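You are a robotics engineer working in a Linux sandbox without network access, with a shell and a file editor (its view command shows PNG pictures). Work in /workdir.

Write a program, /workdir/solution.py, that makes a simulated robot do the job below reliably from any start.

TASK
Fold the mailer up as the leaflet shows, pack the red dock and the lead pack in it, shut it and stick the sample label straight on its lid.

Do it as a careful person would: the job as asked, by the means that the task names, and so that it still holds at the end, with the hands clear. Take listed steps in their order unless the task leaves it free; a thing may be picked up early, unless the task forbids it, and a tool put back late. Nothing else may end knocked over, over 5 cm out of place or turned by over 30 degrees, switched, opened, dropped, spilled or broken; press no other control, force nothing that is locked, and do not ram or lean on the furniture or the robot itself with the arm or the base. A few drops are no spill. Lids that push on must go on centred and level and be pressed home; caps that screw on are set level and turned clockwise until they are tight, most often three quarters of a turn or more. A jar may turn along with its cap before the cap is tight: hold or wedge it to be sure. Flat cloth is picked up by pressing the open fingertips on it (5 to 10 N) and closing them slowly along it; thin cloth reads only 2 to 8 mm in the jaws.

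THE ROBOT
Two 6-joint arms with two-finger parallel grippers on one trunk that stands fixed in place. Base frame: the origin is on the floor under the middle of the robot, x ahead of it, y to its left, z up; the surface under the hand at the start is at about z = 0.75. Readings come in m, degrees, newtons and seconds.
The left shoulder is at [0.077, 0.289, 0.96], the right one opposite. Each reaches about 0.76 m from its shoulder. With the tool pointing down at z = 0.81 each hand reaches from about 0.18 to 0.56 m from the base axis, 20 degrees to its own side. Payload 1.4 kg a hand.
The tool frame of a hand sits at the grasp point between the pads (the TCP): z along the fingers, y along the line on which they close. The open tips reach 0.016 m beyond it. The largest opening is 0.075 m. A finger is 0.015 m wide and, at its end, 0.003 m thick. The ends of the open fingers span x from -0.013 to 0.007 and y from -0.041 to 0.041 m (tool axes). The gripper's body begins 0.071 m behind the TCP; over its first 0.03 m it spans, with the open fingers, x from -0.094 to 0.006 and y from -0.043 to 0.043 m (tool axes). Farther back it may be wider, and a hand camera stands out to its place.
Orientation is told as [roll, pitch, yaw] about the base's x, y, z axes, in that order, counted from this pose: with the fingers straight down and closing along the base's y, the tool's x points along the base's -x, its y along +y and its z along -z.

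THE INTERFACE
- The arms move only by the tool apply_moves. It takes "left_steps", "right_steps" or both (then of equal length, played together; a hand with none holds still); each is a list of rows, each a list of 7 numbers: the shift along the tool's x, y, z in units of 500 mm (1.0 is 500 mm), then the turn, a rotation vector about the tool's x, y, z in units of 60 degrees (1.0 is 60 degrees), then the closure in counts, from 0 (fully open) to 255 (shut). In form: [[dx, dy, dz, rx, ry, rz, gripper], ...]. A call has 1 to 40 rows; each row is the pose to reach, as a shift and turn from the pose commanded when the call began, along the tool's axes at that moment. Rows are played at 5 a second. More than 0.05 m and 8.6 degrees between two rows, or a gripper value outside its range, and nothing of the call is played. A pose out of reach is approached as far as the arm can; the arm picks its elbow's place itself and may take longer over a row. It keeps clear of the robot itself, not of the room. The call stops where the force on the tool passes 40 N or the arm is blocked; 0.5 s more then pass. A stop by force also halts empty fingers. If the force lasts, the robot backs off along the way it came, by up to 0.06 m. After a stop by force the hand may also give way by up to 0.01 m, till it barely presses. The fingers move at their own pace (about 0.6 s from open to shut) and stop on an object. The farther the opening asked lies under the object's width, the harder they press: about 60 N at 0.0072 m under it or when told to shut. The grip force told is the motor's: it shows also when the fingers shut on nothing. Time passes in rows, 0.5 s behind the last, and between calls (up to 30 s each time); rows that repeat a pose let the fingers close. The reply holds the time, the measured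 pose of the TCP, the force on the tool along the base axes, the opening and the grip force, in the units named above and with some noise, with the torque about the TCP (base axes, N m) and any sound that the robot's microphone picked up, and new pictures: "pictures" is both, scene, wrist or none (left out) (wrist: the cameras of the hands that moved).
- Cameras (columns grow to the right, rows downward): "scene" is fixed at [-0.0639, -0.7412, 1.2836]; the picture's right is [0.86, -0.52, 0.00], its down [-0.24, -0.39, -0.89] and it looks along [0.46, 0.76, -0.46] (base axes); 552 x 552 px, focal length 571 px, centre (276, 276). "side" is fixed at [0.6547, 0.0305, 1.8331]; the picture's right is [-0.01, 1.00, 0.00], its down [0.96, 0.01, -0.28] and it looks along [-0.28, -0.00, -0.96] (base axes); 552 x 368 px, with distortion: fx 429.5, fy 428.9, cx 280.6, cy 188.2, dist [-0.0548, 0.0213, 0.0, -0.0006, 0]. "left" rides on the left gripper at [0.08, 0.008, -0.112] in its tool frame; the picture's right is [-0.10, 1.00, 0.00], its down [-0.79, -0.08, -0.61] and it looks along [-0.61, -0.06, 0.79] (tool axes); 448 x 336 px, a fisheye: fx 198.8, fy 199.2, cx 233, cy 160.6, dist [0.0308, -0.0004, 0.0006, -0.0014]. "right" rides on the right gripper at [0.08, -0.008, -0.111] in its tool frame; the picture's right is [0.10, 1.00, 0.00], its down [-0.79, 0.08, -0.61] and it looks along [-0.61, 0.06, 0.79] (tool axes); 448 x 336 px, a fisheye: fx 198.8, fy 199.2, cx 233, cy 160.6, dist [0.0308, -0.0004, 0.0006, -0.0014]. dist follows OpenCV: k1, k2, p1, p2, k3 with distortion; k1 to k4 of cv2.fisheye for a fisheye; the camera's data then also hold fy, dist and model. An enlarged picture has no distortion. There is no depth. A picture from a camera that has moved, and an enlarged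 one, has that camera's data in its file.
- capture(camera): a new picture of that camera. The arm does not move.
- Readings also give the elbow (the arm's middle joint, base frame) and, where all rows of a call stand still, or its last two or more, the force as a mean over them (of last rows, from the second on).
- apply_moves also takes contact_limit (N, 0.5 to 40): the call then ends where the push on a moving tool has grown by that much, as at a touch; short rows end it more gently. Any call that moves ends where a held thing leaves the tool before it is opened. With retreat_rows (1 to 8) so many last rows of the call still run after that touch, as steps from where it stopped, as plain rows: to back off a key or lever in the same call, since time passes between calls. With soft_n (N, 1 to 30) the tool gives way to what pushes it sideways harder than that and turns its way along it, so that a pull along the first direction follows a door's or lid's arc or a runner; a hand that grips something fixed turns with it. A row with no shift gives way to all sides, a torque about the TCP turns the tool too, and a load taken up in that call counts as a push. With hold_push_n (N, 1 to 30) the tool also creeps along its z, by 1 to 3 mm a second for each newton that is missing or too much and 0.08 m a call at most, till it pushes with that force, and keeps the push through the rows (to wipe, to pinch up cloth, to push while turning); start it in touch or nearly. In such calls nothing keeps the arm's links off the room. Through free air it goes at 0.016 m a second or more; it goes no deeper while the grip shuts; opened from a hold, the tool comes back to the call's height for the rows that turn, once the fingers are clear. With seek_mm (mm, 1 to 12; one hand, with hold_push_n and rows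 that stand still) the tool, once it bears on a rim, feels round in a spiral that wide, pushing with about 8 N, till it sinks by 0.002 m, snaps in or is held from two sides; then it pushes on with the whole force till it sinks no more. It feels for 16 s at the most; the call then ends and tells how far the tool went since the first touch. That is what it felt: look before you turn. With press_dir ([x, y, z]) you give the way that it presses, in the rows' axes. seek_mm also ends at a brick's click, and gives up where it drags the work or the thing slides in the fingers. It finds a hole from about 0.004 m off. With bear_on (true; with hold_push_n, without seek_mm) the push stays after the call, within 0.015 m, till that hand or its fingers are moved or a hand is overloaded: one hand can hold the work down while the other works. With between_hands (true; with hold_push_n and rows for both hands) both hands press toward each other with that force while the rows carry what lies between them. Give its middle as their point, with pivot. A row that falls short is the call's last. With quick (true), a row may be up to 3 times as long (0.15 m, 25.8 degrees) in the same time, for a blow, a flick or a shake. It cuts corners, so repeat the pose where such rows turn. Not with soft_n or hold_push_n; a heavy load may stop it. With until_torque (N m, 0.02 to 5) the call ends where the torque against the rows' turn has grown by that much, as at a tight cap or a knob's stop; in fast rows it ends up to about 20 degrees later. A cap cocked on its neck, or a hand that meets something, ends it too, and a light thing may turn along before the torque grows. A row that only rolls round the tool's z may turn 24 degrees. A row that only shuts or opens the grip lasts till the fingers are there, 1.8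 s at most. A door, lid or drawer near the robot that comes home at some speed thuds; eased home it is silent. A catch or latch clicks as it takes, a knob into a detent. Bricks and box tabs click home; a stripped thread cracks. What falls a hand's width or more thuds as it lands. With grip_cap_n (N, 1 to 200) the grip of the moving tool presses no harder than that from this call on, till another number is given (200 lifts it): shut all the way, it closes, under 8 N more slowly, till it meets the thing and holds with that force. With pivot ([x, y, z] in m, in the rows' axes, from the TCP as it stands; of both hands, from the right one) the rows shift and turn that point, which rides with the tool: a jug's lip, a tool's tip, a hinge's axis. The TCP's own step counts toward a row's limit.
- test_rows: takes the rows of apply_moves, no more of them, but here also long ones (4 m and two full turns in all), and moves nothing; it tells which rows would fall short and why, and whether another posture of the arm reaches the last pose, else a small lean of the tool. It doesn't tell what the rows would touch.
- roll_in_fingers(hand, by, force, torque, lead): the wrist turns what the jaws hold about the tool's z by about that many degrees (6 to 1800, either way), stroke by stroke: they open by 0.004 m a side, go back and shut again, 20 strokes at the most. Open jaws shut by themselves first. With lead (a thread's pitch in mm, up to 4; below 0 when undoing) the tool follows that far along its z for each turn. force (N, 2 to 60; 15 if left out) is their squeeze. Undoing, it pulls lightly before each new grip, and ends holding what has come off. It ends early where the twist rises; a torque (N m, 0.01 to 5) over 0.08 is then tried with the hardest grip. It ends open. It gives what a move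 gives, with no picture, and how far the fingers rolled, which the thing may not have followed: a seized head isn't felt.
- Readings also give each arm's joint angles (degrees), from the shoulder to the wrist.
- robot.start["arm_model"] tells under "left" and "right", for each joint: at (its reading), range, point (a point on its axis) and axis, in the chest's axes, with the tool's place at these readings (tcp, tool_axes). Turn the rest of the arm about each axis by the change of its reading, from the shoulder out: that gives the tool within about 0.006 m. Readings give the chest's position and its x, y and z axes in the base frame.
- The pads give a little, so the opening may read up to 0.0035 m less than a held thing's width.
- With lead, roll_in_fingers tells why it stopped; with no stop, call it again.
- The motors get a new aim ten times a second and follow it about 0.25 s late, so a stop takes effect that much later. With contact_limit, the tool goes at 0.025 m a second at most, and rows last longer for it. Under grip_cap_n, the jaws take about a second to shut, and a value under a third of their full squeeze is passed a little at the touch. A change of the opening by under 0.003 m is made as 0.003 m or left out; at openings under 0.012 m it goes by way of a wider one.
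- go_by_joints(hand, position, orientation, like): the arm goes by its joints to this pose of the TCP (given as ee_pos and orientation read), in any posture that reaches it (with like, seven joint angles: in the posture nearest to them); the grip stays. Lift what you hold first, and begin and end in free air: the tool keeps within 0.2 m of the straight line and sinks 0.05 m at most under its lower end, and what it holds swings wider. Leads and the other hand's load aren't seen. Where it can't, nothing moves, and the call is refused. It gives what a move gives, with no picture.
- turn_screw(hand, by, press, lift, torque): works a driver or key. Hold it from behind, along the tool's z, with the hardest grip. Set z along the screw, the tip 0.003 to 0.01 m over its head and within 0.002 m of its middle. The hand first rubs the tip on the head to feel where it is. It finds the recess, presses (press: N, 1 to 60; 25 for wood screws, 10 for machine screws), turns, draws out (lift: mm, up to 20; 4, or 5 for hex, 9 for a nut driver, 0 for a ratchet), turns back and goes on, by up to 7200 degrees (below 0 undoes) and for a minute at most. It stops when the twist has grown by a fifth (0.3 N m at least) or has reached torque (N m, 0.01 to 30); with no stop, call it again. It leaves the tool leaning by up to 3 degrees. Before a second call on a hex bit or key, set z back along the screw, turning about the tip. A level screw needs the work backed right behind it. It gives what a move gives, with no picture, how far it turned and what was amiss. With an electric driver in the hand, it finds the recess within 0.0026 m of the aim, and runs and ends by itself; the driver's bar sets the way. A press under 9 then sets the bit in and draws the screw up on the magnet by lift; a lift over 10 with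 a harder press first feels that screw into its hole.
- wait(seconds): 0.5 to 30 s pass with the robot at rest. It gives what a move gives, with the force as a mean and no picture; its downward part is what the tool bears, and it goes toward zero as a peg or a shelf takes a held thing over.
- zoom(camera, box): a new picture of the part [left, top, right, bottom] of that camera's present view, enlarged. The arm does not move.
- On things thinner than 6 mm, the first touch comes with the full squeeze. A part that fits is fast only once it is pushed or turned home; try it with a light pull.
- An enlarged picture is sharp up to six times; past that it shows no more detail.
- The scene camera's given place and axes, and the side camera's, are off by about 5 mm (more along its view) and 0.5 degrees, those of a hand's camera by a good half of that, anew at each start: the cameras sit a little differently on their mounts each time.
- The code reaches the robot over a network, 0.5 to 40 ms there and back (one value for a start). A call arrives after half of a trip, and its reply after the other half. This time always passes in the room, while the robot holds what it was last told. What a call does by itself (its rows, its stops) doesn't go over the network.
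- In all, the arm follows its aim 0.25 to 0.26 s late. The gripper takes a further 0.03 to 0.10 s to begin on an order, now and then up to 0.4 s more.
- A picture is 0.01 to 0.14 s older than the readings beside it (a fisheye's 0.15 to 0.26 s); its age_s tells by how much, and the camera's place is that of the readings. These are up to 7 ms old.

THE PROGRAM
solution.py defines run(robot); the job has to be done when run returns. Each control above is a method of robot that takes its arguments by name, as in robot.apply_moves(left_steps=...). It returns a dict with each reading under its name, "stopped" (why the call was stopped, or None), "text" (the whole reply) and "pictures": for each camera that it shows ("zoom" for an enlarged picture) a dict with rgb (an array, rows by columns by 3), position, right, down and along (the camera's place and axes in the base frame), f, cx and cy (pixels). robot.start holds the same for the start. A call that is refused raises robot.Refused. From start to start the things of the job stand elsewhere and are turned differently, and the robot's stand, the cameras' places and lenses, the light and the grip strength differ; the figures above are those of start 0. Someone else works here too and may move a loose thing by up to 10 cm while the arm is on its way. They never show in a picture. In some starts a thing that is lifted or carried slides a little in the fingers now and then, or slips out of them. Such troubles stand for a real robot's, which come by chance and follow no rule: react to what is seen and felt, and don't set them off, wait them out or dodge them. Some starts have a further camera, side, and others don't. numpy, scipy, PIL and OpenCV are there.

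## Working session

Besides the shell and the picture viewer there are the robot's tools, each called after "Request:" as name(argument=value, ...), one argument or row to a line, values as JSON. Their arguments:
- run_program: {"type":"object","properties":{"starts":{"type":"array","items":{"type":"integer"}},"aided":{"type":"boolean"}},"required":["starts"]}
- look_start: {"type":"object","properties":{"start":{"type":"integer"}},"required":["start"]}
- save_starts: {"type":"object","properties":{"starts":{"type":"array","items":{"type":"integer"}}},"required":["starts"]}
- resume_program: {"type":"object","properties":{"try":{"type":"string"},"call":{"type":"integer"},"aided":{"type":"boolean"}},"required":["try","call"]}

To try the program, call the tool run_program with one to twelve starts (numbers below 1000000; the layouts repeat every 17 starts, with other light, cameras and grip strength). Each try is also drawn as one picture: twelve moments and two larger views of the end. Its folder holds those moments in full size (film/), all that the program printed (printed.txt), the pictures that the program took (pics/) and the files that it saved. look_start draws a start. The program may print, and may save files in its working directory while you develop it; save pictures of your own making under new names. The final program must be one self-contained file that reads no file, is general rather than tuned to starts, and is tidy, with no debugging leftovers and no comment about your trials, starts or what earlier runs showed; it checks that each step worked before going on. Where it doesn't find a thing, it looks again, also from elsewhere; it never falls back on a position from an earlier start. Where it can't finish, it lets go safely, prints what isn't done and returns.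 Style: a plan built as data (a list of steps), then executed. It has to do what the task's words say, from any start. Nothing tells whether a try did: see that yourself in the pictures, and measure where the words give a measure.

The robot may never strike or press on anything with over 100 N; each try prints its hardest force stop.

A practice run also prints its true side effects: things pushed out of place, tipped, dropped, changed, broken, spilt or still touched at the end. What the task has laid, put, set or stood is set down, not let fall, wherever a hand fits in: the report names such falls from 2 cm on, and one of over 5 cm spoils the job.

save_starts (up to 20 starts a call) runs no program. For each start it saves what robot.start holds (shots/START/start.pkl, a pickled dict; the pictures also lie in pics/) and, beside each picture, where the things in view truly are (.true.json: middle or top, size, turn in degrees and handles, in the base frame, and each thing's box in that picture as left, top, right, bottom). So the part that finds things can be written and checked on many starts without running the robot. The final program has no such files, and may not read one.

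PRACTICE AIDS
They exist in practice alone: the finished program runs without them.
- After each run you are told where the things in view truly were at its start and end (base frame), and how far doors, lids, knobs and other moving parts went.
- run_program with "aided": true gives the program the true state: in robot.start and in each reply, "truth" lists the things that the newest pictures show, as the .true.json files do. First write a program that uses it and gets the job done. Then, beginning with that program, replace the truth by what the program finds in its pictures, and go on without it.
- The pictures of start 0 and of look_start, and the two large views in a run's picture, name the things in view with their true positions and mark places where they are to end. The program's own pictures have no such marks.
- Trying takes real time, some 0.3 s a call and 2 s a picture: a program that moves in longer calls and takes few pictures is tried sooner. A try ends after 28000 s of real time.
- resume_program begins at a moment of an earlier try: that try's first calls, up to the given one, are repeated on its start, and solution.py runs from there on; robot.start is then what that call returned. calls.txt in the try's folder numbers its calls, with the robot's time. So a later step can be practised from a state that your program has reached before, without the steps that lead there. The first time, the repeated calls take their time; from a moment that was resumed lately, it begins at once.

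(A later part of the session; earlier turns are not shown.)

```bash
cd /workdir && cat src/g_track.py src/g_zsurvey.py
```

```text
# ---------------------------------------------------------------- following the mailer
NAMES = list(PANELS)
PARENTS = [None if parent is None else NAMES.index(parent) for parent, *_ in PANELS.values()]


def carried_by():
    """[a, b] tells whether panel b moves along when panel a is folded."""
    carried = np.eye(len(NAMES), dtype=bool)
    for k, parent in enumerate(PARENTS[1:], 1):
        carried[:, k] |= carried[:, parent]
    return carried


def edge_table():
    """Samples of all edges: their panel, the fold that they are the crease of (else 0), and point, direction and normal."""
    rows = []
    for k, (_, _, _, outline) in enumerate(PANELS.values()):
        for sample in edge_samples(outline, 0.007):
            creases = [j for j, (_, at, axis, other) in enumerate(PANELS.values()) if j and k in (j, PARENTS[j])
                       and norm(np.cross(sample[0] - at, axis)) < 0.0003 and (other @ axis).min() < sample[0] @ axis < (other @ axis).max()]
            if k not in creases:
                rows.append((k, sum(creases), sample))
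    return [np.array(column) for column in zip(*rows)]


CARRIED = carried_by()
EDGE_PANEL, EDGE_CREASE, EDGES = edge_table()


def ramp(x, low, high):
    return np.clip((x - low) / (high - low), 0, 1)


class Clues:
    """What a picture shows of card, bench and edges, and what stands in its way."""

    def __init__(self, view, balls, things, slack=(0.003, 0.7)):
        self.view, self.slack, rgb = view, slack, view.smooth
        warm = warmth(rgb)
        shades = np.stack([np.log(rgb.sum(-1) + 40), 4 * warm], -1)
        gx, gy = (cv2.Sobel(shades, -1, *order, scale=1 / 8) for order in ((1, 0), (0, 1)))
        tensor = cv2.GaussianBlur(np.stack([(gx * gx - gy * gy).sum(-1), (2 * gx * gy).sum(-1)], -1), (0, 0), 0.8)
        card = ramp(warm, 0.04, 0.09) * ramp(rgb[..., 1] / (rgb[..., 0] + 1), 0.5, 0.6) * (rgb[..., 0] > rgb[..., 1])
        clear = view.inside(np.stack(np.meshgrid(*map(np.arange, view.size)), -1), 4).astype(np.uint8)
        rings = np.array([[np.cos(a), np.sin(a)] for a in np.linspace(0, 2 * np.pi, 12, endpoint=False)])
        for centre, radius in zip(balls, np.resize(RADII, len(balls))):
            ray = centre - view.T[:3, 3]
            if norm(ray) > radius + 0.03 and unit(ray) @ view.T[:3, 2] > 0.2:
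                ring = centre + (radius + 0.002) * rings @ pointing(ray, view.T[:3, 0])[:, :2].T
                cv2.fillConvexPoly(clear, np.clip(view.project(ring), -9999, 9999).astype(np.int32), 0)
        self.shades, self.things = shades, list(things)
        self.maps = np.dstack([card, is_bench(rgb), clear, tensor]).astype(np.float32)

    def at(self, uv):
        """Card, bench, not hidden, and the two parts of the edges' direction."""
        u, v = np.moveaxis(np.clip(np.round(uv), 0, self.view.size - 1).astype(int), -1, 0)
        return np.moveaxis(self.maps[v, u], -1, 0)

    def in_sight(self, P, poses):
        """Whether points, in batches with their panels' poses, are not hidden by the mailer or other things."""
        eye, seen = self.view.T[:3, 3], np.ones(P.shape[:-1], bool)
        rays = (P - eye).astype(np.float32).swapaxes(-1, -2)
        for planes in [PANEL_SLABS[k] @ inv(poses[..., k, :, :]) for k in range(len(NAMES))] + self.things:
            rate = planes[..., :3].astype(np.float32) @ rays + np.float32(1e-9)
            t = -(planes @ np.r_[eye, 1])[..., None].astype(np.float32) / rate
            enter, leave = np.where(rate < 0, t, 0).max(-2), np.where(rate > 0, t, 1).min(-2)
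            seen &= (enter > leave) | ((1 - enter) * norm(P - eye) < 0.003)
        return seen

    def across(self, P, along, out):
        """Pixels of edge points, and the picture's directions across those edges, outward."""
        uv = self.view.project(P)
        normal = unit((self.view.project(P + 0.001 * along) - uv)[..., ::-1] * [-1, 1] + 1e-9)
        return uv, normal * np.where(((self.view.project(P + 0.001 * out) - uv) * normal).sum(-1) < 0, -1, 1)[..., None]

    def support(self, edges, poses):
        """For each edge sample: above 0 where the picture shows it, below where it does not, 0 where it is hidden."""
        uv, normal = self.across(*edges)
        _, _, clear, a, b = self.at(uv)
        strength = np.sqrt(np.maximum(a * (normal[..., 0] ** 2 - normal[..., 1] ** 2) + 2 * b * normal.prod(-1), 0))
        card, bench, *_ = self.at(self.view.project(edges[0] - 0.005 * edges[2]))
        shown = np.maximum(card, self.at(uv - 2 * normal)[0]) * ramp(strength, 0.012, 0.06) * (1.6 - 0.6 * self.at(uv + 3 * normal)[0])
        return (shown - 0.45 - bench) * clear * self.in_sight(edges[0], poses)

    def match(self, edges, poses, reach):
        """The edge samples that are seen within reach: their index, how far off (pixels), and how that changes as they move."""
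        uv, normal = self.across(*edges)
        index = np.nonzero(self.at(uv)[2] * self.in_sight(edges[0], poses))[0]
        uv, normal, P, s = uv[index], normal[index], edges[0][index], np.arange(-reach - 3, reach + 3.1, 0.5)
        line = uv[:, None] + normal[:, None] * s[:, None]
        shades = np.stack([map_coordinates(self.shades[..., k], line.T[::-1], order=1, mode='nearest').T for k in range(2)], -1)
        card, _, clear, *_ = self.at(line)
        strength = norm(shades[:, 7:-5] - shades[:, 5:-7])
        peak = (strength > np.roll(strength, 1, 1)) & (strength >= np.roll(strength, -1, 1)) & (abs(s[6:-6]) < reach)
        merit = peak * np.sqrt(ramp(strength, 0.025, 0.5)) * card[:, :-12] * (2 - card[:, 12:]) * clear[:, 12:] * np.exp(-(s[6:-6] / reach) ** 2)
        good = np.nonzero(merit.max(1, initial=0) > 0.1)[0]
        k, P, normal = merit[good].argmax(1), P[good], normal[good]
        a, b, c = (strength[good, k + j] for j in (-1, 0, 1))
        slope = np.stack([((self.view.project(P + 1e-4 * e) - uv[good]) * normal).sum(1) / 1e-4 for e in np.eye(3)], 1)
        rim = CARD / 2 * abs((slope * np.cross(edges[1], edges[2])[index[good]]).sum(1)) * (1 - card[good, k + 12])
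        self.expected = len(index)
        return index[good], s[k + 6] + 0.25 * (a - c) / (a - 2 * b + c - 1e-9) - rim, slope


def all_poses(M, folds):
    return np.stack(np.broadcast_arrays(*panel_poses(M, folds).values()), -3)


def placed_edges(poses, chosen):
    """Points, directions and normals of the chosen edge samples."""
    T = poses[..., EDGE_PANEL[chosen], :, :]
    P, along, out = (turned(T[..., :3, :3], EDGES[chosen, k]) for k in range(3))
    return P + T[..., :3, 3], along, out


def slide_to_fit(clues, M, folds, spread):
    """The mailer's rough place: where the pictures show card on it and bench round it."""
    poses = all_poses(M, folds)
    P, _, out = placed_edges(poses, slice(None, None, 2))
    sets = []
    for points, sign in ((np.r_[P - 0.004 * out, P - 0.02 * out], 1), (np.r_[P + 0.004 * out, P + 0.02 * out], -1)):
        for c in clues:
            eye = c.view.T[:3, 3]
            sets.append((c, sign, apply(inv(M), points if sign > 0 else points[c.in_sight(eye + 3 * (points - eye), poses)])))

    def placed(X):
        return M @ flat_pose(0.01 * X[..., 0], 0.01 * X[..., 1], 3 * X[..., 2], 0)

    def cost(X):
        total = 0.2 * np.sqrt(1 + (X ** 2).sum(1))
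        for c, sign, points in sets:
            card, bench, clear, *_ = c.at(c.view.project(apply(placed(X), points[None])))
            total += (clear * (0.3 * (1 - card) + 0.7 * bench if sign > 0 else card) - 0.3 * clear).sum(1)
        return total
    x = search(cost, 3, count=40, rounds=5, spread=spread)[1]
    return placed(search(cost, 3, x, count=30, rounds=4, spread=0.2 * spread)[1])


def fit_edges(clues, M, folds, free, unsure=(), reaches=(7, 5, 3, 2), anchor=0.02):
    """Fits the mailer's place, the free folds and each camera to the edges seen, leaving out the unsure panels.

    Gives the place, the folds, and the share of the edges in sight that were met."""
    folds, turning = dict(folds), [NAMES.index(name) for name in free]
    chosen = np.nonzero(~CARRIED[[NAMES.index(name) for name in unsure]].any(0)[EDGE_PANEL])[0]
    spread = np.concatenate([[anchor, anchor, 10 * anchor], np.full(len(free), 0.1)] + [np.repeat([c.slack[0], np.radians(c.slack[1])], 3) for c in clues])
    total, first = np.zeros(len(spread)), 3 + len(free)
    for reach in reaches:
        poses, rows, misses = all_poses(M, folds), [], []
        edges = placed_edges(poses, chosen)
        for n, c in enumerate(clues):
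            index, miss, slope = c.match(edges, poses, reach)
            P, J = edges[0][index], np.zeros((len(index), len(spread)))
            J[:, :2], J[:, 2] = slope[:, :2], np.cross(P - M[:3, 3], slope)[:, 2]
            for column, k in enumerate(turning, 3):
                _, at, axis, _ = PANELS[NAMES[k]]
                J[:, column] = CARRIED[k, EDGE_PANEL[chosen[index]]] * (np.cross(P - apply(poses[k], at), slope) @ poses[k, :3, :3] @ axis)
            J[:, first + 6 * n:first + 6 * n + 6] = -np.c_[slope, np.cross(P - c.view.T[:3, 3], slope)]
            rows.append(J * spread)
            misses.append(miss)
        J, miss, x = np.concatenate(rows), np.concatenate(misses), np.zeros(len(spread))
        for scale in (0.6, 0.35, 0.25):
            weight = 1 / (1 + ((miss - J @ x) / (scale * reach)) ** 2)
            x = np.linalg.solve(J.T @ (J * weight[:, None]) + np.eye(len(x)), J.T @ (weight * miss) - total)
        total, met, x = total + x, (abs(miss - J @ x) < 1).sum(), x * spread
        M = shift([*x[:2], 0]) @ M @ pose(rv(x[2] * EZ), np.zeros(3))
        folds.update({name: folds[name] + np.degrees(a) for name, a in zip(free, x[3:])})
        for c, y in zip(clues, x[first:].reshape(-1, 6)):
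            c.view.T = pose(rv(y[3:]) @ c.view.T[:3, :3], c.view.T[:3, 3] + y[:3])
    return M, folds, met / max(sum(c.expected for c in clues), 40)


def search_folds(clues, M, folds, name, free, worked):
    """The likeliest angles of a panel and of all that hang on it, and how well the pictures support them."""
    k, expected = NAMES.index(name), folds.get(name, 0.0)
    rigid = CARRIED[k] & ~CARRIED[[NAMES.index(other) for other in worked if other != name and CARRIED[k, NAMES.index(other)]]].any(0)
    chosen = np.nonzero(rigid[EDGE_PANEL])[0]
    bent = np.array([90] + [abs(folds[other]) for other in NAMES[1:]])
    angles, own = np.array([expected]), np.zeros(1)
    if name in free:
        low, high = (0 if PARENTS[k] == 0 else -75, 130) if name in worked else (expected - 30, expected + 30)
        angles = np.r_[expected, np.arange(max(low, 0) if PARENTS[k] == 0 else low, high, 1.5)]
        poses = all_poses(M, {**folds, name: angles})
        edges = placed_edges(poses, chosen)
        support = sum(c.support(edges, poses) for c in clues) * np.interp(bent[EDGE_CREASE[chosen]], [0, 40], [0.4, 1])
        doubt = np.minimum(abs(angles - expected) / (40 if name in worked else 4), 5) + 100 * (edges[0][..., 2].min(1) < TABLE_Z - 0.012)
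        own, whole = support[:, EDGE_PANEL[chosen] == k].sum(1) - doubt, support.sum(1) - doubt
        tries = [whole.argmax()]
        for j in np.argsort(-np.maximum(own, whole)):
            if len(tries) < (3 if name in worked and CARRIED[k].sum() > 1 else 1) and abs(angles[tries] - angles[j]).min() > 5:
                tries.append(j)
        angles, own = angles[tries], own[tries]
    results = []
    for angle, score in zip(angles, own):
        found = {**folds, name: angle} if k else folds
        for child in (NAMES[j] for j, parent in enumerate(PARENTS) if parent == k):
            more, found = search_folds(clues, M, found, child, free, worked)
            score += more
        results.append((score, found))
    return max(results, key=lambda result: result[0])


def track(clues, M, folds, free, worked, spread=1.5):
    """The mailer's place and folds, and how sure they are. folds holds what is expected of the panels that were worked on."""
    M = slide_to_fit(clues, M, folds, spread)
    M, _, _ = fit_edges(clues, M, folds, [], worked)
    _, folds = search_folds(clues, M, folds, 'floor', [name for name in free if not name.startswith('top')], worked)
    return fit_edges(clues, M, folds, free, reaches=(4, 3, 2, 2))


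def watch_pose(rig, arm, swing=0.0):
    M = rig.room.M
    return rig.free_pose(arm, pose(rot(EZ, yaw_of(M) / 2 + swing), M[:3, 3]) @ pose(pointing([0.15, -0.45 * arm.s, -1], -EX), mm(-15, 160 * arm.s, 135)))


def box_round(view, point, radius):
    half = view.f[0] * radius / norm(point - view.T[:3, 3]) * view.size / view.size[1]
    corner = np.clip(view.project(point) - half, 0, np.maximum(view.size - 2 * half, 0))
    return [int(v) for v in (*corner, *np.minimum(corner + 2 * half, view.size))]


def fixed_view(rig, camera, point, radius):
    """An enlarged picture of what lies round a point, placed by the camera's corrected pose."""
    whole = rig.fixed[camera]
    view = View(rig.call('zoom', camera=camera, box=box_round(whole, point, radius))['pictures']['zoom'])
    view.T = whole.T @ inv(whole.told) @ view.told
    return view


def clues_of(rig, view, **options):
    balls = np.concatenate([arm_balls(arm.hand, ik(arm.hand, arm.pose), arm.width) for arm in rig.arms.values()])
    return Clues(view, balls, rig.room.things.values(), **options)


def watch(rig, swing=0.0):
    """Pictures of the mailer from both hands, drawn back, and from the scene camera."""
    for arm in sorted(rig.arms.values(), key=lambda arm: len(arm.queue)):
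        with contextlib.suppress(Trouble):
            if (T := watch_pose(rig, arm, swing)) is not None:
                rig.travel(arm, T, None if arm.load else OPEN)
            rig.move(arm, arm.goal)
    with contextlib.suppress(Trouble):
        rig.flush()
    views = [rig.hand_view(arm) for arm in rig.arms.values()]
    return [clues_of(rig, view) for view in views] + [clues_of(rig, fixed_view(rig, 'scene', apply(rig.room.M, mm(50, 0, 40)), 0.24), slack=(0.002, 0.15))]


def look(rig):
    """Sees where the mailer lies and how it is folded; in doubt, with a wider search and from elsewhere."""
    room, results = rig.room, []
    loose = [name for name in NAMES[1:] if name.split()[-1] not in room.clicked or name.startswith(('outer', 'wing'))]
    worked = [name for name in loose if name in room.worked or 'ear' in name and PANELS[name][0] in room.worked]
    bent = [name for name in loose if name in worked or abs(room.folds[name]) > 2]
    for swing in (0, 20, -20):
        clues = watch(rig, swing)
        dump(rig, 'look', clues)  # DEV
        for spread, free, unsure in ((1.5, bent, worked), (4, loose, bent), (7, loose, loose)):
            results.append(track(copy.deepcopy(clues), room.M, room.folds, free, unsure, spread))
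            M, folds, sure = max(results, key=lambda result: result[2])
            if sure > 0.5 - 0.025 * len(results):
                room.M, room.worked = M, {}
                room.folds.update(folds)
                room.clicked -= {side for side in SIDE if folds['outer ' + side] < 75}
                report(rig, sure, len(results))  # DEV
                return
    raise Trouble('the mailer cannot be made out')


def hand_error(rig, arm):
    """The move from where a hand is thought to be to where its camera sees it against the mailer."""
    room, clue = rig.room, clues_of(rig, rig.hand_view(arm), slack=(0.004, 0.8))
    dump(rig, 'near', [clue], tip=arm.pose)  # DEV
    thought = clue.view.T.copy()
    sure = fit_edges([clue], room.M, room.folds, [], reaches=(12, 8, 5, 3, 2), anchor=1e-5)[2]
    error = clue.view.T @ inv(thought)
    log('   near', round(sure, 2), ((error @ arm.pose - arm.pose)[:3, 3] @ room.M[:3, :3] * 1e3).round(1), np.degrees(log_rot(error[:3, :3])).round(1))  # DEV
    if sure < 0.2:
        raise Trouble('the mailer is not as it was')
    return error


# ---------------------------------------------------------------- the other things
# Each has a frame on the bench, with x along its long side.
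def tier(length, width, z):
    return np.array([[x * length / 2, y * width / 2, z] for x in (-1, 1) for y in (-1, 1)]) / 1000


def greens(rgb):
    return [(rgb[..., 1] > 1.3 * rgb[..., 0]) & (rgb[..., 1] > 1.1 * rgb[..., 2])]


def reds(rgb):
    return [rgb[..., 0] > level * rgb[..., 1:].max(-1) + 5 for level in (1.25, 1.55, 1.9)]


def whites(rgb):
    return [(rgb.min(-1) > level) & (rgb.min(-1) > 0.72 * rgb.max(-1)) for level in (70, 100, 130, 160, 195)]


def tint(view, T, xs, ys, z):
    return view.colours(view.project(apply(T, [mm(x, y, z) for x in xs for y in ys]))).mean(0) + 1


def lacks_stripe(view, T):
    """The pack's top is white but for a deep blue end."""
    _, green, blue = tint(view, T, (-32, -18), (-9, 0, 9), 23) / tint(view, T, (-8, 20), (-12, 12), 23)
    return 0.005 * max(1.55 - blue / green, 0)


def off_feeder(view, T):
    """The label lies on a dark feeder, and the end with the bar code stands out."""
    bars, gap_in_text, feeder = (tint(view, T, xs, range(-16, 17, 2), 75).sum() for xs in ((-23, -20, -17), (17, 20, 23), (52, 60, 68)))
    return 0.001 * (bars > gap_in_text) + (feeder > 0.5 * gap_in_text)


# The corners of each thing, and the looks that it may have: an outline in some colours, and what speaks against it.
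SHAPES = {'tray': np.r_[tier(196, 106, 0), tier(196, 106, 12)], 'pack': np.r_[tier(70, 36, 3), tier(70, 36, 23)],
          'dock': np.r_[tier(60, 40, 9), tier(55, 30, 43)[:2], tier(55, 29, 52)[2:]], 'label': tier(80, 60, 75)}
LOOKS = {'tray': [(SHAPES['tray'], greens, lambda *_: -0.002)], 'dock': [(SHAPES['dock'], reds, lambda *_: -0.001)],
         'pack': [(tier(49, 36, 23) + mm(10.5, 0, 0), whites, lacks_stripe), (tier(70, 36, 22), whites, lambda *_: 0.0018)],
         'label': [(SHAPES['label'], whites, off_feeder)], 'stuck label': [(tier(80, 60, 66), whites, lambda *_: 0)]}


def outlines(mask):
    mask = cv2.morphologyEx(cv2.morphologyEx(np.uint8(mask), cv2.MORPH_CLOSE, np.ones((3, 3))), cv2.MORPH_OPEN, np.ones((3, 3)))
    return [c[:, 0] for c in cv2.findContours(mask, cv2.RETR_EXTERNAL, cv2.CHAIN_APPROX_NONE)[0] if len(c) > 40]


def fit_outline(view, outline, corners):
    """The place of a convex thing that would show that outline, and the misfit (m)."""
    eye, rays = view.T[:3, 3], view.rays(outline[::len(outline) // 80 + 1]) @ view.T[:3, :3].T
    middle = view.on_plane(outline.mean(0), TABLE_Z + corners[:, 2].mean())
    if not (-0.1 < middle[0] < 0.85 and abs(middle[1]) < 0.8) or rays[:, 2].max() > -0.15:
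        return None, 1.0
    across, distance = pointing(middle - eye, view.T[:3, 0]), norm(middle - eye)

    def flat(rays):
        rays = rays @ across
        return distance * rays[:, :2] / rays[:, 2:]

    def placed(x):
        return flat_pose(*x) @ shift(-corners.mean(0) * [1, 1, 0])

    def hull(x):
        return ConvexHull(flat(apply(placed(x), corners) - eye))

    def misfit(x):
        sides = hull(x).equations
        return (seen @ sides[:, :2].T + sides[:, 2]).max(1) + 0.5 * distance / view.f[0]
    seen = flat(rays)
    if not 0.6 < cv2.contourArea(np.float32(1000 * seen)) / 1e6 / hull([*middle[:2], 45]).volume < 1.6:
        return None, 1.0
    firsts = sorted(([*middle[:2], yaw] for yaw in range(-180, 180, 24)), key=lambda x: np.minimum(abs(misfit(x)), 0.008).mean())
    fit = min((least_squares(misfit, x, x_scale=[1, 1, 1500], loss='cauchy', f_scale=0.001, max_nfev=12) for x in firsts[:3]), key=lambda fit: fit.cost)
    return placed(fit.x), np.minimum(abs(fit.fun), 0.005).mean()


def find_thing(clues, name):
    """Where the pictures show a thing best, or None."""
    found = [(0.0038, None)]
    for c in clues:
        for corners, masks, doubt in LOOKS[name]:
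            for outline in (outline for mask in masks(c.view.smooth) for outline in outlines(mask & (c.maps[..., 2] > 0))):
                T, misfit = fit_outline(c.view, outline, corners)
                if T is not None:
                    found += [(misfit + norm(T[:3, 3] - c.view.T[:3, 3]) / c.view.f[0] + doubt(c.view, place), place)
                              for place in (T, T @ turn_about(corners.mean(0), EZ, 180))]
    log('   find', name, round(min(f[0] for f in found) * 1e3, 1))  # DEV
    return min(found, key=lambda f: f[0])[1]


def note_thing(room, name, T):
    room.places[name] = T
    length, width, height = SHAPES[name].max(0)
    room.things[name] = block(T, 2 * length + 0.004, 2 * width + 0.004, 0, height + 0.003)
    if name == 'label':
        room.things['feeder'] = block(T @ shift(mm(43, 0, 0)), 0.118, 0.12, 0, 0.075)


def map_bench(room, clues):
    """How far each spot of the bench lies from its edge and from all that stands on it."""
    grid = BENCH_CORNER + BENCH_CELL * np.stack(np.meshgrid(np.arange(120), np.arange(200), [0], indexing='ij'), -1)[:, :, 0]
    _, bench, clear, *_ = np.stack([c.at(c.view.project(grid)) for c in clues], 1)
    under = slab_distances(PANEL_SLABS @ inv(all_poses(room.M, room.folds)), grid).min(0) < 0.012
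    free = cv2.morphologyEx(np.uint8((bench * clear).any(0) | under), cv2.MORPH_OPEN, np.ones((3, 3)))
    labels = cv2.connectedComponents(free)[1]
    free, within = labels == np.median(labels[under]), np.zeros_like(free)
    cv2.fillConvexPoly(within, cv2.convexHull(np.argwhere(free.T)), 1)
    free = cv2.morphologyEx(within & (free | ~clear.any(0)), cv2.MORPH_CLOSE, np.ones((5, 5)))
    room.bench = BENCH_CELL * (cv2.distanceTransform(free, cv2.DIST_L2, 3) - cv2.distanceTransform(1 - free, cv2.DIST_L2, 3))


def overview(rig, swing=0):
    """Pictures of the whole bench from both raised hands and from the fixed cameras."""
    for arm in rig.arms.values():
        rig.travel(arm, home_pose(arm) @ pose(rot(EZ, swing * arm.s), np.zeros(3)), OPEN)
        rig.move(arm, arm.goal)
    views = [rig.hand_view(arm) for arm in rig.arms.values()]
    for camera, known in rig.fixed.items():
        views.append(View(rig.call('capture', camera=camera)['pictures'][camera]))
        views[-1].T = known.T
    return [clues_of(rig, view) for view in views]


def survey(rig):
    room, clues = rig.room, overview(rig, 25) + overview(rig, -15)
    for name in SHAPES:
        if (T := find_thing(clues, name)) is not None:
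            note_thing(room, name, T)
    map_bench(room, clues)
```

```bash
cd /workdir && cat src/h_stroke.py src/j_lid.py src/k_pack.py src/p_plan.py
```

```text
# ---------------------------------------------------------------- strokes
PAD, TIPS = mm(5.5, 0, 0), mm(5.5, 2.5, 0)       # half the size of a pad's end and of the shut fingertips


def key(point, axes, opening=SHUT, push=NO_PUSH, folds=None, finger=0, half=TIPS, toward=-EZ, against=None, share=0.0,
        back=0.0, moved=np.eye(4), step=0.008, ways=(), feel=()):
    """One moment of a stroke: the hand, turned like axes, has its fingertips at point.

    finger (1 or -1) means the inner end of one finger instead. Of a patch of that half size, the corner is meant that
    leads toward; against is a panel's slab that the fingers must stay behind. share blends the stroke's first and
    last free turn, back draws the hand back along its fingers, and moved then carries the whole pose along.
    step is how far a row goes on the way there; ways are the directions in which the work holds the hand back,
    and feel those in which a touch tells where the work truly is."""
    return dict(point=np.array(point, float), axes=axes, opening=opening, push=wrench(push), folds=folds or {},
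                finger=finger, half=half, toward=toward, against=against, share=share, back=back, moved=moved, step=step,
                ways=np.reshape(ways, (-1, 3)), feel=np.reshape(feel, (-1, 3)))


def overlap(k, R, p):
    """How far the fingers reach through the panel that they push."""
    balls = np.concatenate([(FINGER + [0, k['opening'] / 2, 0, 0]) * [1, s, 1, 1] for s in (1, -1) if s * k['finger'] >= 0])
    centres = apply(pose(R, p), balls[:, :3])
    beside = np.maximum((centres @ k['against'][:8, :3].T + k['against'][:8, 3]).max(-1) - 0.003, 0)
    return np.maximum(((centres - k['point']) @ k['toward'] + balls[:, 3] - 0.001 - 3 * beside).max(-1), 0)


class Stroke:
    """A hand's way, told in the frame of the work, with some freedom in how the hand is turned.

    It comes through free air, meets the work, works and leaves: four lists of keys.
    freedom holds rotation vectors (degrees) for its beginning and its end; slide holds shifts of the whole way."""

    def __init__(self, arm, frame, parts, freedom, touching, slide=(), reach=0.03):
        self.arm, self.frame, self.keys, self.touching, self.reach = arm, frame, sum(parts, []), touching, reach
        self.meets, self.works, self.leaves, _ = np.cumsum([len(part) for part in parts])
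        self.freedom = [np.radians(np.reshape(f, (-1, 3))) for f in freedom]
        self.slide = np.reshape(slide, (-1, 3))
        self.size = sum(map(len, self.freedom)) + len(self.slide)
        self.x, self.price = np.zeros(self.size), np.full(self.size, 0.03)
        self.openings = np.array([k['opening'] for k in self.keys])

    @property
    def pushes(self):
        return np.array([k['push'] for k in self.keys]) @ np.kron(np.eye(2), self.frame[:3, :3].T)

    def poses(self, X=None):
        if X is None:
            return self.poses(self.x[None])[:, 0]
        first, change, slide = np.split(2 * np.tanh(X / 2), np.cumsum([len(f) for f in self.freedom]), 1)
        first, poses = rv(first @ self.freedom[0]), []
        for k in self.keys:
            R = (rv(k['share'] * change @ self.freedom[1]) @ first if k['share'] else first) @ k['axes']
            corner = k['finger'] * k['opening'] / 2 * EY + k['half'] * np.tanh(8 * k['toward'] @ R)
            p = k['point'] + slide @ self.slide - turned(R, corner)
            if k['against'] is not None:
                p = p - overlap(k, R, p)[:, None] * k['toward']
            poses.append(self.frame @ k['moved'] @ pose(R, p - k['back'] * R[..., 2]))
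        return np.array(poses)

    def play(self, rig, first, last=None):
        part = slice(first, last)
        if self.keys[part]:
            steps = np.array([k['step'] for k in self.keys[part]])
            rig.move(self.arm, self.poses()[part], self.openings[part], self.pushes[part], steps, 5.0)

    def come(self, rig):
        rig.travel(self.arm, self.poses()[0], self.openings[0])
        self.arm.at_work = True
        self.play(rig, 1, self.meets)

    def sight(self, rig):
        """Corrects the way by what the hand's own camera sees of the mailer."""
        rig.move(self.arm, self.arm.goal)
        self.frame = inv(hand_error(rig, self.arm)) @ self.frame
        self.play(rig, self.meets - 1, self.meets)
        rig.settle(self.arm, 0.0025, 2)

    def meet(self, rig):
        arm = self.arm
        for n in range(self.meets, self.works):
            self.play(rig, n, n + 1)
            feel = self.keys[n]['feel'] @ self.frame[:3, :3].T
            for _ in range(3 * len(feel)):
                rig.flush()
                short = np.clip(feel @ (arm.pose - arm.goal)[:3, 3], -0.005, 0.005)
                self.frame = shift(short @ feel) @ self.frame
                log('    feel', (short * 1e3).round(1))  # DEV
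                if short.min() > -0.001 or len(feel) > 1:
                    break
                self.play(rig, n, n + 1)

    def begin(self, rig):
        if self.tight > 0.9:
            why(self, rig.room)  # DEV
            raise NoRoom('there is no room for the %s hand' % self.arm.hand)
        self.come(rig)
        self.sight(rig)
        self.meet(rig)

    def work(self, rig):
        """Plays key by key, pushing on harder where the hand is held back. False if the hand lost its way."""
        arm, poses, extra = self.arm, self.poses(), np.zeros(3)
        for n in range(self.works, self.leaves):
            k = self.keys[n]
            ways = k['ways'] @ self.frame[:3, :3].T
            extra = ways @ extra @ ways
            for _ in range(3 if n == self.leaves - 1 else 1):
                rig.move(arm, poses[n], k['opening'], self.pushes[n] + wrench(extra), k['step'], 5.0)
                rig.flush()
                miss = (arm.goal - arm.pose)[:3, 3]
                log('    ', n, '@%d' % rig.robot.n, (miss @ self.frame[:3, :3] * 1e3).round(), (ways @ extra).round(1), ang(rig, *k['folds']), [round(a) for a in k['folds'].values() if np.ndim(a) == 0], ang(rig, *WATCH), 'w', round(arm.width * 1e3), round(k['opening'] * 1e3))  # DEV
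                snap(rig)  # DEV
                if norm(miss) > 0.025:
                    return False
                leads = give(arm.hand, arm.aim, ways)
                extra = np.clip(ways @ extra + 0.8 * np.linalg.solve(leads * STIFFNESS @ leads.T, ways @ miss), -5, 5) @ ways
                if norm(ways @ miss) < 0.003:
                    break
        return True

    def leave(self, rig):
        if self.arm.at_work:
            self.play(rig, self.leaves)
        self.arm.at_work = False

    def bodies(self):
        return self.arm.bodies(self.poses(), self.openings, self.pushes)

    def tightness(self, X, room, others=None, weight=1.0, moves=None):
        """How tight the way is at each key: 0 with room to spare, 1 at a touch or a joint's stop."""
        arm, tight = self.arm, []
        for n, (k, T, push) in enumerate(zip(self.keys, self.poses(X), self.pushes)):
            q = ik(arm.hand, T if moves is None else moves @ T)
            balls, led = arm_balls(arm.hand, q, k['opening']), q - arm.offset + give(arm.hand, q, push)
            touching = self.touching if self.meets <= n < len(self.keys) - 1 else ()
            parts = [room.crowding(balls, k['folds'], touching, self.reach, moves), strain(q - arm.offset), strain(led)]
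            if k['against'] is None:
                parts.append(1 - T[:, :3, 2] @ (self.frame @ k['moved'])[:3, :3] @ k['toward'] / 0.15)
            if others is not None:
                parts.append(weight * others.crowding(balls))
                if push.any():
                    parts.append(weight * others.crowding(arm_balls(arm.hand, led, k['opening'])))
            tight.append(np.max(parts, 0))
        return np.array(tight)

    def choose(self, room, others=None, weight=1.0, spread=1.0):
        """Picks the free turns that leave the most room; others is the other arm's sweep."""
        def cost(X):
            tight = self.tightness(X, room, others, weight) ** 2
            return tight.max(0) + 0.3 * tight.mean(0) + X ** 2 @ self.price
        self.cost, self.x = search(cost, self.size, self.x, count=40, rounds=5, spread=spread)
        self.tight = self.tightness(self.x[None], room, others).max()
        return self


def best_of(strokes, room, others=None):
    return min((s.choose(room, others) for s in strokes), key=lambda s: s.cost)


def plan_pair(room, strokes, holds):
    """The best stroke of one hand together with a hold of the other."""
    pairs, strokes = [], sorted((s.choose(room) for s in strokes), key=lambda s: s.cost)
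    for attempt in range(4):
        for stroke in map(copy.copy, strokes):
            if pairs and stroke.cost > pairs[0][0] - 0.05:
                break
            hold = holds(stroke)
            if attempt % 2:
                stroke.choose(room, Sweep(hold.choose(room).bodies()), 0.2)
            for weight in (0.3, 1.0):
                hold.choose(room, Sweep(stroke.bodies()), weight, 0.8)
                stroke.choose(room, Sweep(hold.bodies()), weight, 0.7)
                if hold.tight < 0.3:
                    break
            hold.tight = hold.tightness(hold.x[None], room, Sweep(stroke.bodies())).max()
            pairs = sorted(pairs + [(stroke.cost + hold.cost, stroke, hold)], key=lambda pair: pair[0])
        _, stroke, hold = pairs[0]
        if not 0.5 + 0.1 * attempt < max(stroke.tight, hold.tight) < 2.5 - 0.5 * attempt:
            break
    log('   plan', stroke.arm.hand, attempt, round(stroke.tight, 2), stroke.x.round(1), round(hold.tight, 2), hold.x.round(1))  # DEV
    return stroke, hold




# ---------------------------------------------------------------- the lid
def bend_tuck(rig, peak=138):
    """The tuck's own spring keeps the box down. Afterwards the lid is left steep enough for shutting."""
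    room = rig.room
    moments = [({'tuck': a, 'lid': min(room.folds['lid'], -0.52 * a)}, np.interp(a, [0, 25, 140], [0, 1.2, 2.4]), -EZ)
               for a in np.linspace(room.folds['tuck'], peak, 7)[1:]]
    ending = [{'tuck': 116, 'lid': -52}, {'tuck': 98, 'lid': -34}, {'tuck': 82, 'lid': -17}, {'tuck': 80, 'lid': -34}]
    perform_alone(rig, [stroke for arm in rig.arms.values() for stroke in
                        pinching(arm, room, 'tuck', mm(247, arm.s * 46, 0.8), -arm.s * EY, moments, -15 * arm.s, ending)], dwell=12)


def bend_wing(rig, side, peak=86):
    room, s, wing = rig.room, SIDE[side], 'wing ' + side
    first = max(room.folds[wing], 18)
    moments = [({wing: a}, 0, panel_pose(room, 'lid')[:3, 2]) for a in np.linspace(first, peak, 4)[1:]]
    strokes = pinching(rig.arms[side], room, wing, mm(170, s * 106, 0.8), -s * EY, moments, -15 * s, None, {wing: first}, 0.056)
    perform(rig, strokes, holding(rig, (0, 20), (10, 15), 16), dwell=3)


def crease_wing(rig, side, peak=165):
    """One fingertip pushes the wing over while the other finger passes behind the lid and backs it."""
    room, s, arm, wing, strokes = rig.room, SIDE[side], rig.arms[side], 'wing ' + side, []
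    rest, lid = room.folds[wing], panel_pose(room, 'lid')
    corner = apply(lid, mm(170, s * (WING_Y + 1), 0))
    for camera in (EX, -EX):
        axes = lid[:3, :3] @ rot(s * EX, 20) @ pointing(rot(EZ, -15 * s) @ (-s * EY), camera)
        finger = np.sign(axes[:, 1] @ lid[:3, 2])

        def at(angle, r, slack, push=0.0, fold=None, **more):
            face = on_face(room, wing, mm(170, s * (WING_Y + r), 0), {wing: angle})
            span = finger * axes[:, 1] @ (face['point'] - corner)
            return key(axes=axes, opening=span + slack / 1000, push=-s * push * EY, folds={wing: fold or angle}, finger=finger, half=PAD, **face, **more)
        work = [at(a, r, slack, push, ways=EY) for a, r, slack, push in
                [(58, 42, 24, 1), (78, 41, 20, 1.8), (98, 40, 14, 2.4), (118, 38, 4, 2.6), (142, 37, 0, 2), (peak, 36, 0, 0.5)] if a > rest + 5]
        parts = ([at(min(rest - 12, 68), 42, 30, fold=rest, back=back) for back in (0.06, 0.015)], [], work,
                 [at(125, 37, 4), at(75, 38, 16, fold=92), at(72, 38, 16, fold=92, back=0.04, step=0.014)])
        strokes.append(Stroke(arm, room.M, parts, ([12 * axes[:, 1]], ()), (wing, 'lid'), reach=0.07))
    perform(rig, strokes, holding(rig, (15, 10), (8, 15)), dwell=4)


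def across_lid(camera, lean):
    """Axes of a hand that closes from front to back, and which of its fingers is the rear one."""
    axes = pointing(rot(-EY, lean) @ -EZ, camera)
    return axes, np.sign(axes[0, 1])


def stand_lid(rig, peak=36):
    """With the tuck between the open jaws, the rear pad brings the lid's corner forward."""
    room, strokes = rig.room, []
    rest = room.folds['lid']
    for arm in rig.arms.values():
        for camera in (EY, -EY):
            def at(angle, behind=0.0, depth=0.018, **more):
                axes, rear = across_lid(camera, np.interp(angle, [-50, 0, peak], [20, 8, 20]))
                point = apply(panel_pose(room, 'lid', {'lid': angle}), mm(TUCK_X, arm.s * 10, 0)) + behind * EX
                return key(point, axes, OPEN, folds={'lid': angle}, finger=rear, half=NO_PUSH, back=-depth, step=0.01, **more)
            parts = ([at(rest, 0.009, depth) for depth in (-0.07, -0.01)], [at(rest, 0.009)],
                     [at(angle) for angle in np.linspace(rest, peak, 6)], [at(12, 0.008), at(12, 0.008, -0.035)])
            strokes.append(Stroke(arm, room.M, parts, ([12 * EX], ()), ('lid', 'tuck'), reach=0.09))
    perform_alone(rig, strokes)


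# Shutting the lid: its angle, the tuck's, and how far the hand leans toward the robot.
SHUTTING = [(-8, 116, 0), (8, 116, 2), (24, 117, 9), (38, 119, 17), (50, 120, 23), (58, 118, 26), (65, 112, 28)]


def shutting(arm, room, camera):
    """The open jaws ride on the lid's front corner: one fingertip keeps the tuck in, the other finger brings the lid down."""
    lid, tuck = room.folds['lid'], room.folds['tuck']

    def astride(a, t, lean, opening=None, **more):
        folds, (axes, rear) = {'lid': a, 'tuck': t}, across_lid(camera, lean)
        face, across = on_face(room, 'tuck', mm(TUCK_X + 38, arm.s * 20, 0), folds), rear * axes[:, 1]
        T = panel_pose(room, 'lid', folds)
        to_corner = apply(T, mm(TUCK_X, 0, 0)) - face['point']
        span = to_corner @ across if a < lean else to_corner @ T[:3, 2] / (across @ T[:3, 2])
        return key(axes=axes, opening=opening or min(span, OPEN), finger=-rear, half=PAD, **{'folds': folds, **face, **more})

    def on_lid(a, x, lean, opening, push, **more):
        folds, (axes, rear) = {'lid': a, 'tuck': np.interp(a, [65, 90], [108, 90])}, across_lid(camera, lean)
        T = panel_pose(room, 'lid', folds)
        return key(apply(T, mm(x, arm.s * 20, 0)), axes, opening, -push * EZ, folds, rear, NO_PUSH, **more)
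    first = np.interp(lid, *np.array(SHUTTING).T[::2])
    work = [astride(lid, 116, first, 0.055, ways=[EX, EZ])]
    work += [astride(a, t, lean, ways=[EX, EZ]) for a, t, lean in [(lid + 3, 116, first)] + SHUTTING if a > lid + 2]
    work += [on_lid(73, 178, 32, 0.062, 1, ways=EZ), on_lid(82, 186, 33, 0.06, 2, ways=EZ)]
    work += [on_lid(90, 194, 33, 0.055, push, step=0.004) for push in (5, 12)]
    parts = ([astride(lid, tuck - 12, first, 0.055, back=back, folds={}) for back in (0.04, 0.008)], [], work,
             [on_lid(90, 194, 33, 0.055, 0, back=back) for back in (0.0, 0.07)])
    return Stroke(arm, room.M, parts, ([12 * EX], ()), ('lid', 'tuck', 'front'), [mm(0, 8, 0)], 0.06)


def shut_lid(rig):
    perform_alone(rig, [shutting(arm, rig.room, camera) for arm in rig.arms.values() for camera in (EY, -EY)], dwell=2)


# ---------------------------------------------------------------- packing
# How high over the bench the fingertips take a thing, its width there, the force of the grip, and its seat in the mailer.
Load = namedtuple('Load', 'height width force seat')
LOADS = {'pack': Load(0.009, 0.036, 14, mm(7, -24, 0)), 'dock': Load(0.022, 0.04, 25, mm(7, 26, 0))}


def close_up(rig, arm, point, radius=0.07):
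    """A hand's picture, whole and enlarged round a point."""
    rig.move(arm, arm.goal)
    whole = rig.hand_view(arm)
    clues = [clues_of(rig, view) for view in (whole, rig.hand_view(arm, box_round(whole, point, radius)))]
    dump(rig, 'close', clues, truth=rig.reply.get('truth'))  # DEV
    return clues


def taking(arm, T, name):
    load = LOADS[name]

    def at(height, slack, **more):
        return key((load.height + height) * EZ, rot(-EY, 24) @ DOWN, load.width + slack, half=NO_PUSH, **more)
    parts = ([at(0.075, 0.024)], [at(0.04, 0.024, step=0.012), at(0, 0.024)], [], [at(0.02, -0.01), at(0.085, -0.01, step=0.014)])
    return Stroke(arm, T, parts, ([7 * EY, 7 * EX], ()), (name, 'tray', 'bench'), reach=0.045)


def take(rig, name):
    """The hand looks at the thing from right above it, and takes it across its short side."""
    room, load = rig.room, LOADS[name]
    if name not in room.places:
        raise Trouble('the %s is not to be seen' % name)
    room.things.pop(name, None)
    stroke = best_of([taking(arm, room.places[name] @ flat_pose(0, 0, turn, 0), name) for arm in rig.arms.values() for turn in (0, 180)], room)
    arm = stroke.arm
    log('   plan', arm.hand, round(stroke.tight, 2), stroke.x.round(1))  # DEV
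    rig.clear_way(rig.other(arm), stroke.bodies())
    stroke.come(rig)
    T = find_thing(close_up(rig, arm, apply(stroke.frame, load.height * EZ)), name)
    if T is not None:
        T = T @ flat_pose(0, 0, 180 * (T[:3, 0] @ stroke.frame[:3, 0] < 0), 0)
        log('   close', ((inv(stroke.frame) @ T)[:2, 3] * 1e3).round(1), yaw_of(inv(stroke.frame) @ T).round(1))  # DEV
    if T is None or max(np.divide(gap(T, stroke.frame), (0.02, 20))) > 1:
        raise Trouble('the %s is not where it was' % name)
    stroke.frame = T
    stroke.meet(rig)
    rig.settle(arm, 0.0025, 1)
    rig.grip(arm, load.width - 0.01, grip_cap_n=load.force)
    arm.load = name, stroke.x[0]
    stroke.leave(rig)
    check_load(rig, arm)


def check_load(rig, arm):
    rig.flush()
    name = arm.load[0]
    log('   load', round(arm.width * 1e3, 1), rig.reply[arm.hand + '_gripper_force'])  # DEV
    if arm.width < arm.opening + 0.002:
        arm.load = None
        rig.grip(arm, OPEN, grip_cap_n=200)
        raise Trouble('the %s is not in the hand' % name)


def carrier(rig, name):
    return next((arm for arm in rig.arms.values() if arm.load and arm.load[0] == name), None)


def put_in(rig, name):
    """The thing comes in over the side wall, is set on the floor and let go."""
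    room, load, arm = rig.room, LOADS[name], carrier(rig, name)

    def at(height, slack=-0.01, y=load.seat[1], **more):
        return key([load.seat[0], y, load.height + height], rot(-EY, 24 - 14 * np.tanh(arm.load[1] / 2)) @ DOWN, load.width + slack, half=NO_PUSH, **more)
    parts = ([at(0.088, y=0.14 * arm.s), at(0.085, step=0.02)], [at(0.012, step=0.012)], [at(-0.004, step=0.004)],
             [at(-0.002, 0.009), at(-0.002, 0.009), at(0.085, 0.009, step=0.014)])
    stroke = Stroke(arm, room.M, parts, ([1 * EX], ()), ('bench',)).choose(room)
    log('   plan', arm.hand, round(stroke.tight, 2), stroke.x.round(1))  # DEV
    rig.clear_way(rig.other(arm), stroke.bodies())
    stroke.come(rig)
    check_load(rig, arm)
    stroke.sight(rig)
    stroke.meet(rig)
    stroke.work(rig)
    arm.load = None
    stroke.leave(rig)
    rig.grip(arm, OPEN, grip_cap_n=200)


def look_inside(rig):
    """Notes what lies in its place in the mailer, clear of the wings and the tuck, and looks round for what does not."""
    room = rig.room
    look(rig)
    arm = min(rig.arms.values(), key=lambda arm: norm(room.M[:3, 3] - CHAIN[arm.hand][0][0]))
    if (T := rig.free_pose(arm, room.M @ pose(DOWN, mm(20, 0, 190)))) is not None:
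        rig.clear_way(rig.other(arm), arm.bodies(T, OPEN, NO_PUSH))
        rig.travel(arm, T)
    clues, room.packed = close_up(rig, arm, apply(room.M, 0.02 * EZ), 0.065), {}
    for name in LOADS:
        if (T := find_thing(clues, name)) is not None:
            note_thing(room, name, T)
            log('   inside', name, ((inv(room.M) @ T)[:2, 3] * 1e3).round(1), yaw_of(inv(room.M) @ T).round(1))  # DEV
            if (abs(apply(inv(room.M) @ T, SHAPES[name]) - mm(7, 0, 0))[:, :2] < mm(46, 63)).all():
                room.packed[name] = inv(room.M) @ T
# ---------------------------------------------------------------- the plan
Step = namedtuple('Step', 'name act arguments done tries')


def bent(*names, by):
    return lambda room: max(room.folds[name] for name in names) > by


def ears_begun(room, end):
    return max(room.folds[end + ' ear ' + side] for side in SIDE) > 25


def folded_in(end, side):
    return lambda room: room.folds['%s ear %s' % (end, side)] > (76 if room.folds['outer ' + side] < 20 else 60)


def upright(end):
    return lambda room: room.folds[end] > 83 or room.tried['straighten the %s wall' % end] > 0 or room.clicked


PLAN = [
    Step('raise the front wall', raise_front, (), bent('front', by=35), 14),
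    Step('set the front wall upright', overfold_front, (), lambda room: room.folds['front'] > (68 if room.folds['back'] > 20 else 78) or ears_begun(room, 'front'), 6),
    Step('lift a wing', lift_wing, (), bent('wing left', 'wing right', 'back', by=26), 14),
    Step('raise the back wall', raise_back, (), lambda room: room.folds['back'] > 66 or ears_begun(room, 'back'), 7),
    *[Step('fold in the %s %s ear' % (side, end), fold_ear, (end, side), folded_in(end, side), 7) for end in ('back', 'front') for side in SIDE],
    *[step for side in SIDE for step in (
        Step('kink the %s flap' % side, kink_side, (side,), lambda room, side=side: room.folds['top ' + side] + room.folds['inner ' + side] > 14, 10),
        *[Step('straighten the %s wall' % end, right_wall, (end,), upright(end), 3) for end in ('front', 'back')],
        Step('roll in the %s wall' % side, roll_side, (side,), lambda room, side=side: side in room.clicked, 4))],
    Step('bend the tuck', bend_tuck, (), bent('tuck', by=62), 4),
    *[step for side in SIDE for step in (
        Step('bend the %s wing' % side, bend_wing, (side,), bent('wing ' + side, by=30), 4),
        Step('crease the %s wing' % side, crease_wing, (side,), bent('wing ' + side, by=84), 4))],
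    Step('stand the lid up', stand_lid, (), bent('lid', by=-8), 3),
    Step('shut the lid', shut_lid, (), bent('lid', by=84), 3),
]


def let_go(rig):
    """Draws both hands back from whatever they work on."""
    for arm in sorted(rig.arms.values(), key=lambda arm: norm(arm.push)):
        if arm.at_work:
            with contextlib.suppress(Trouble):
                draw_back(rig, arm)
                rig.flush()


def execute(rig, plan):
    """Always works on the first step that is not done, and looks at the result."""
    room = rig.room
    while step := next((step for step in plan if not step.done(room)), None):
        if room.tried[step.name] >= step.tries:
            raise Trouble('could not ' + step.name)
        room.tried[step.name] += 1
        STEP[0] = step.name; log('##', step.name)  # DEV
        try:
            step.act(rig, *step.arguments)
        except Trouble as trouble:
            log('TROUBLE', trouble)  # DEV
            let_go(rig)
        look(rig)
```

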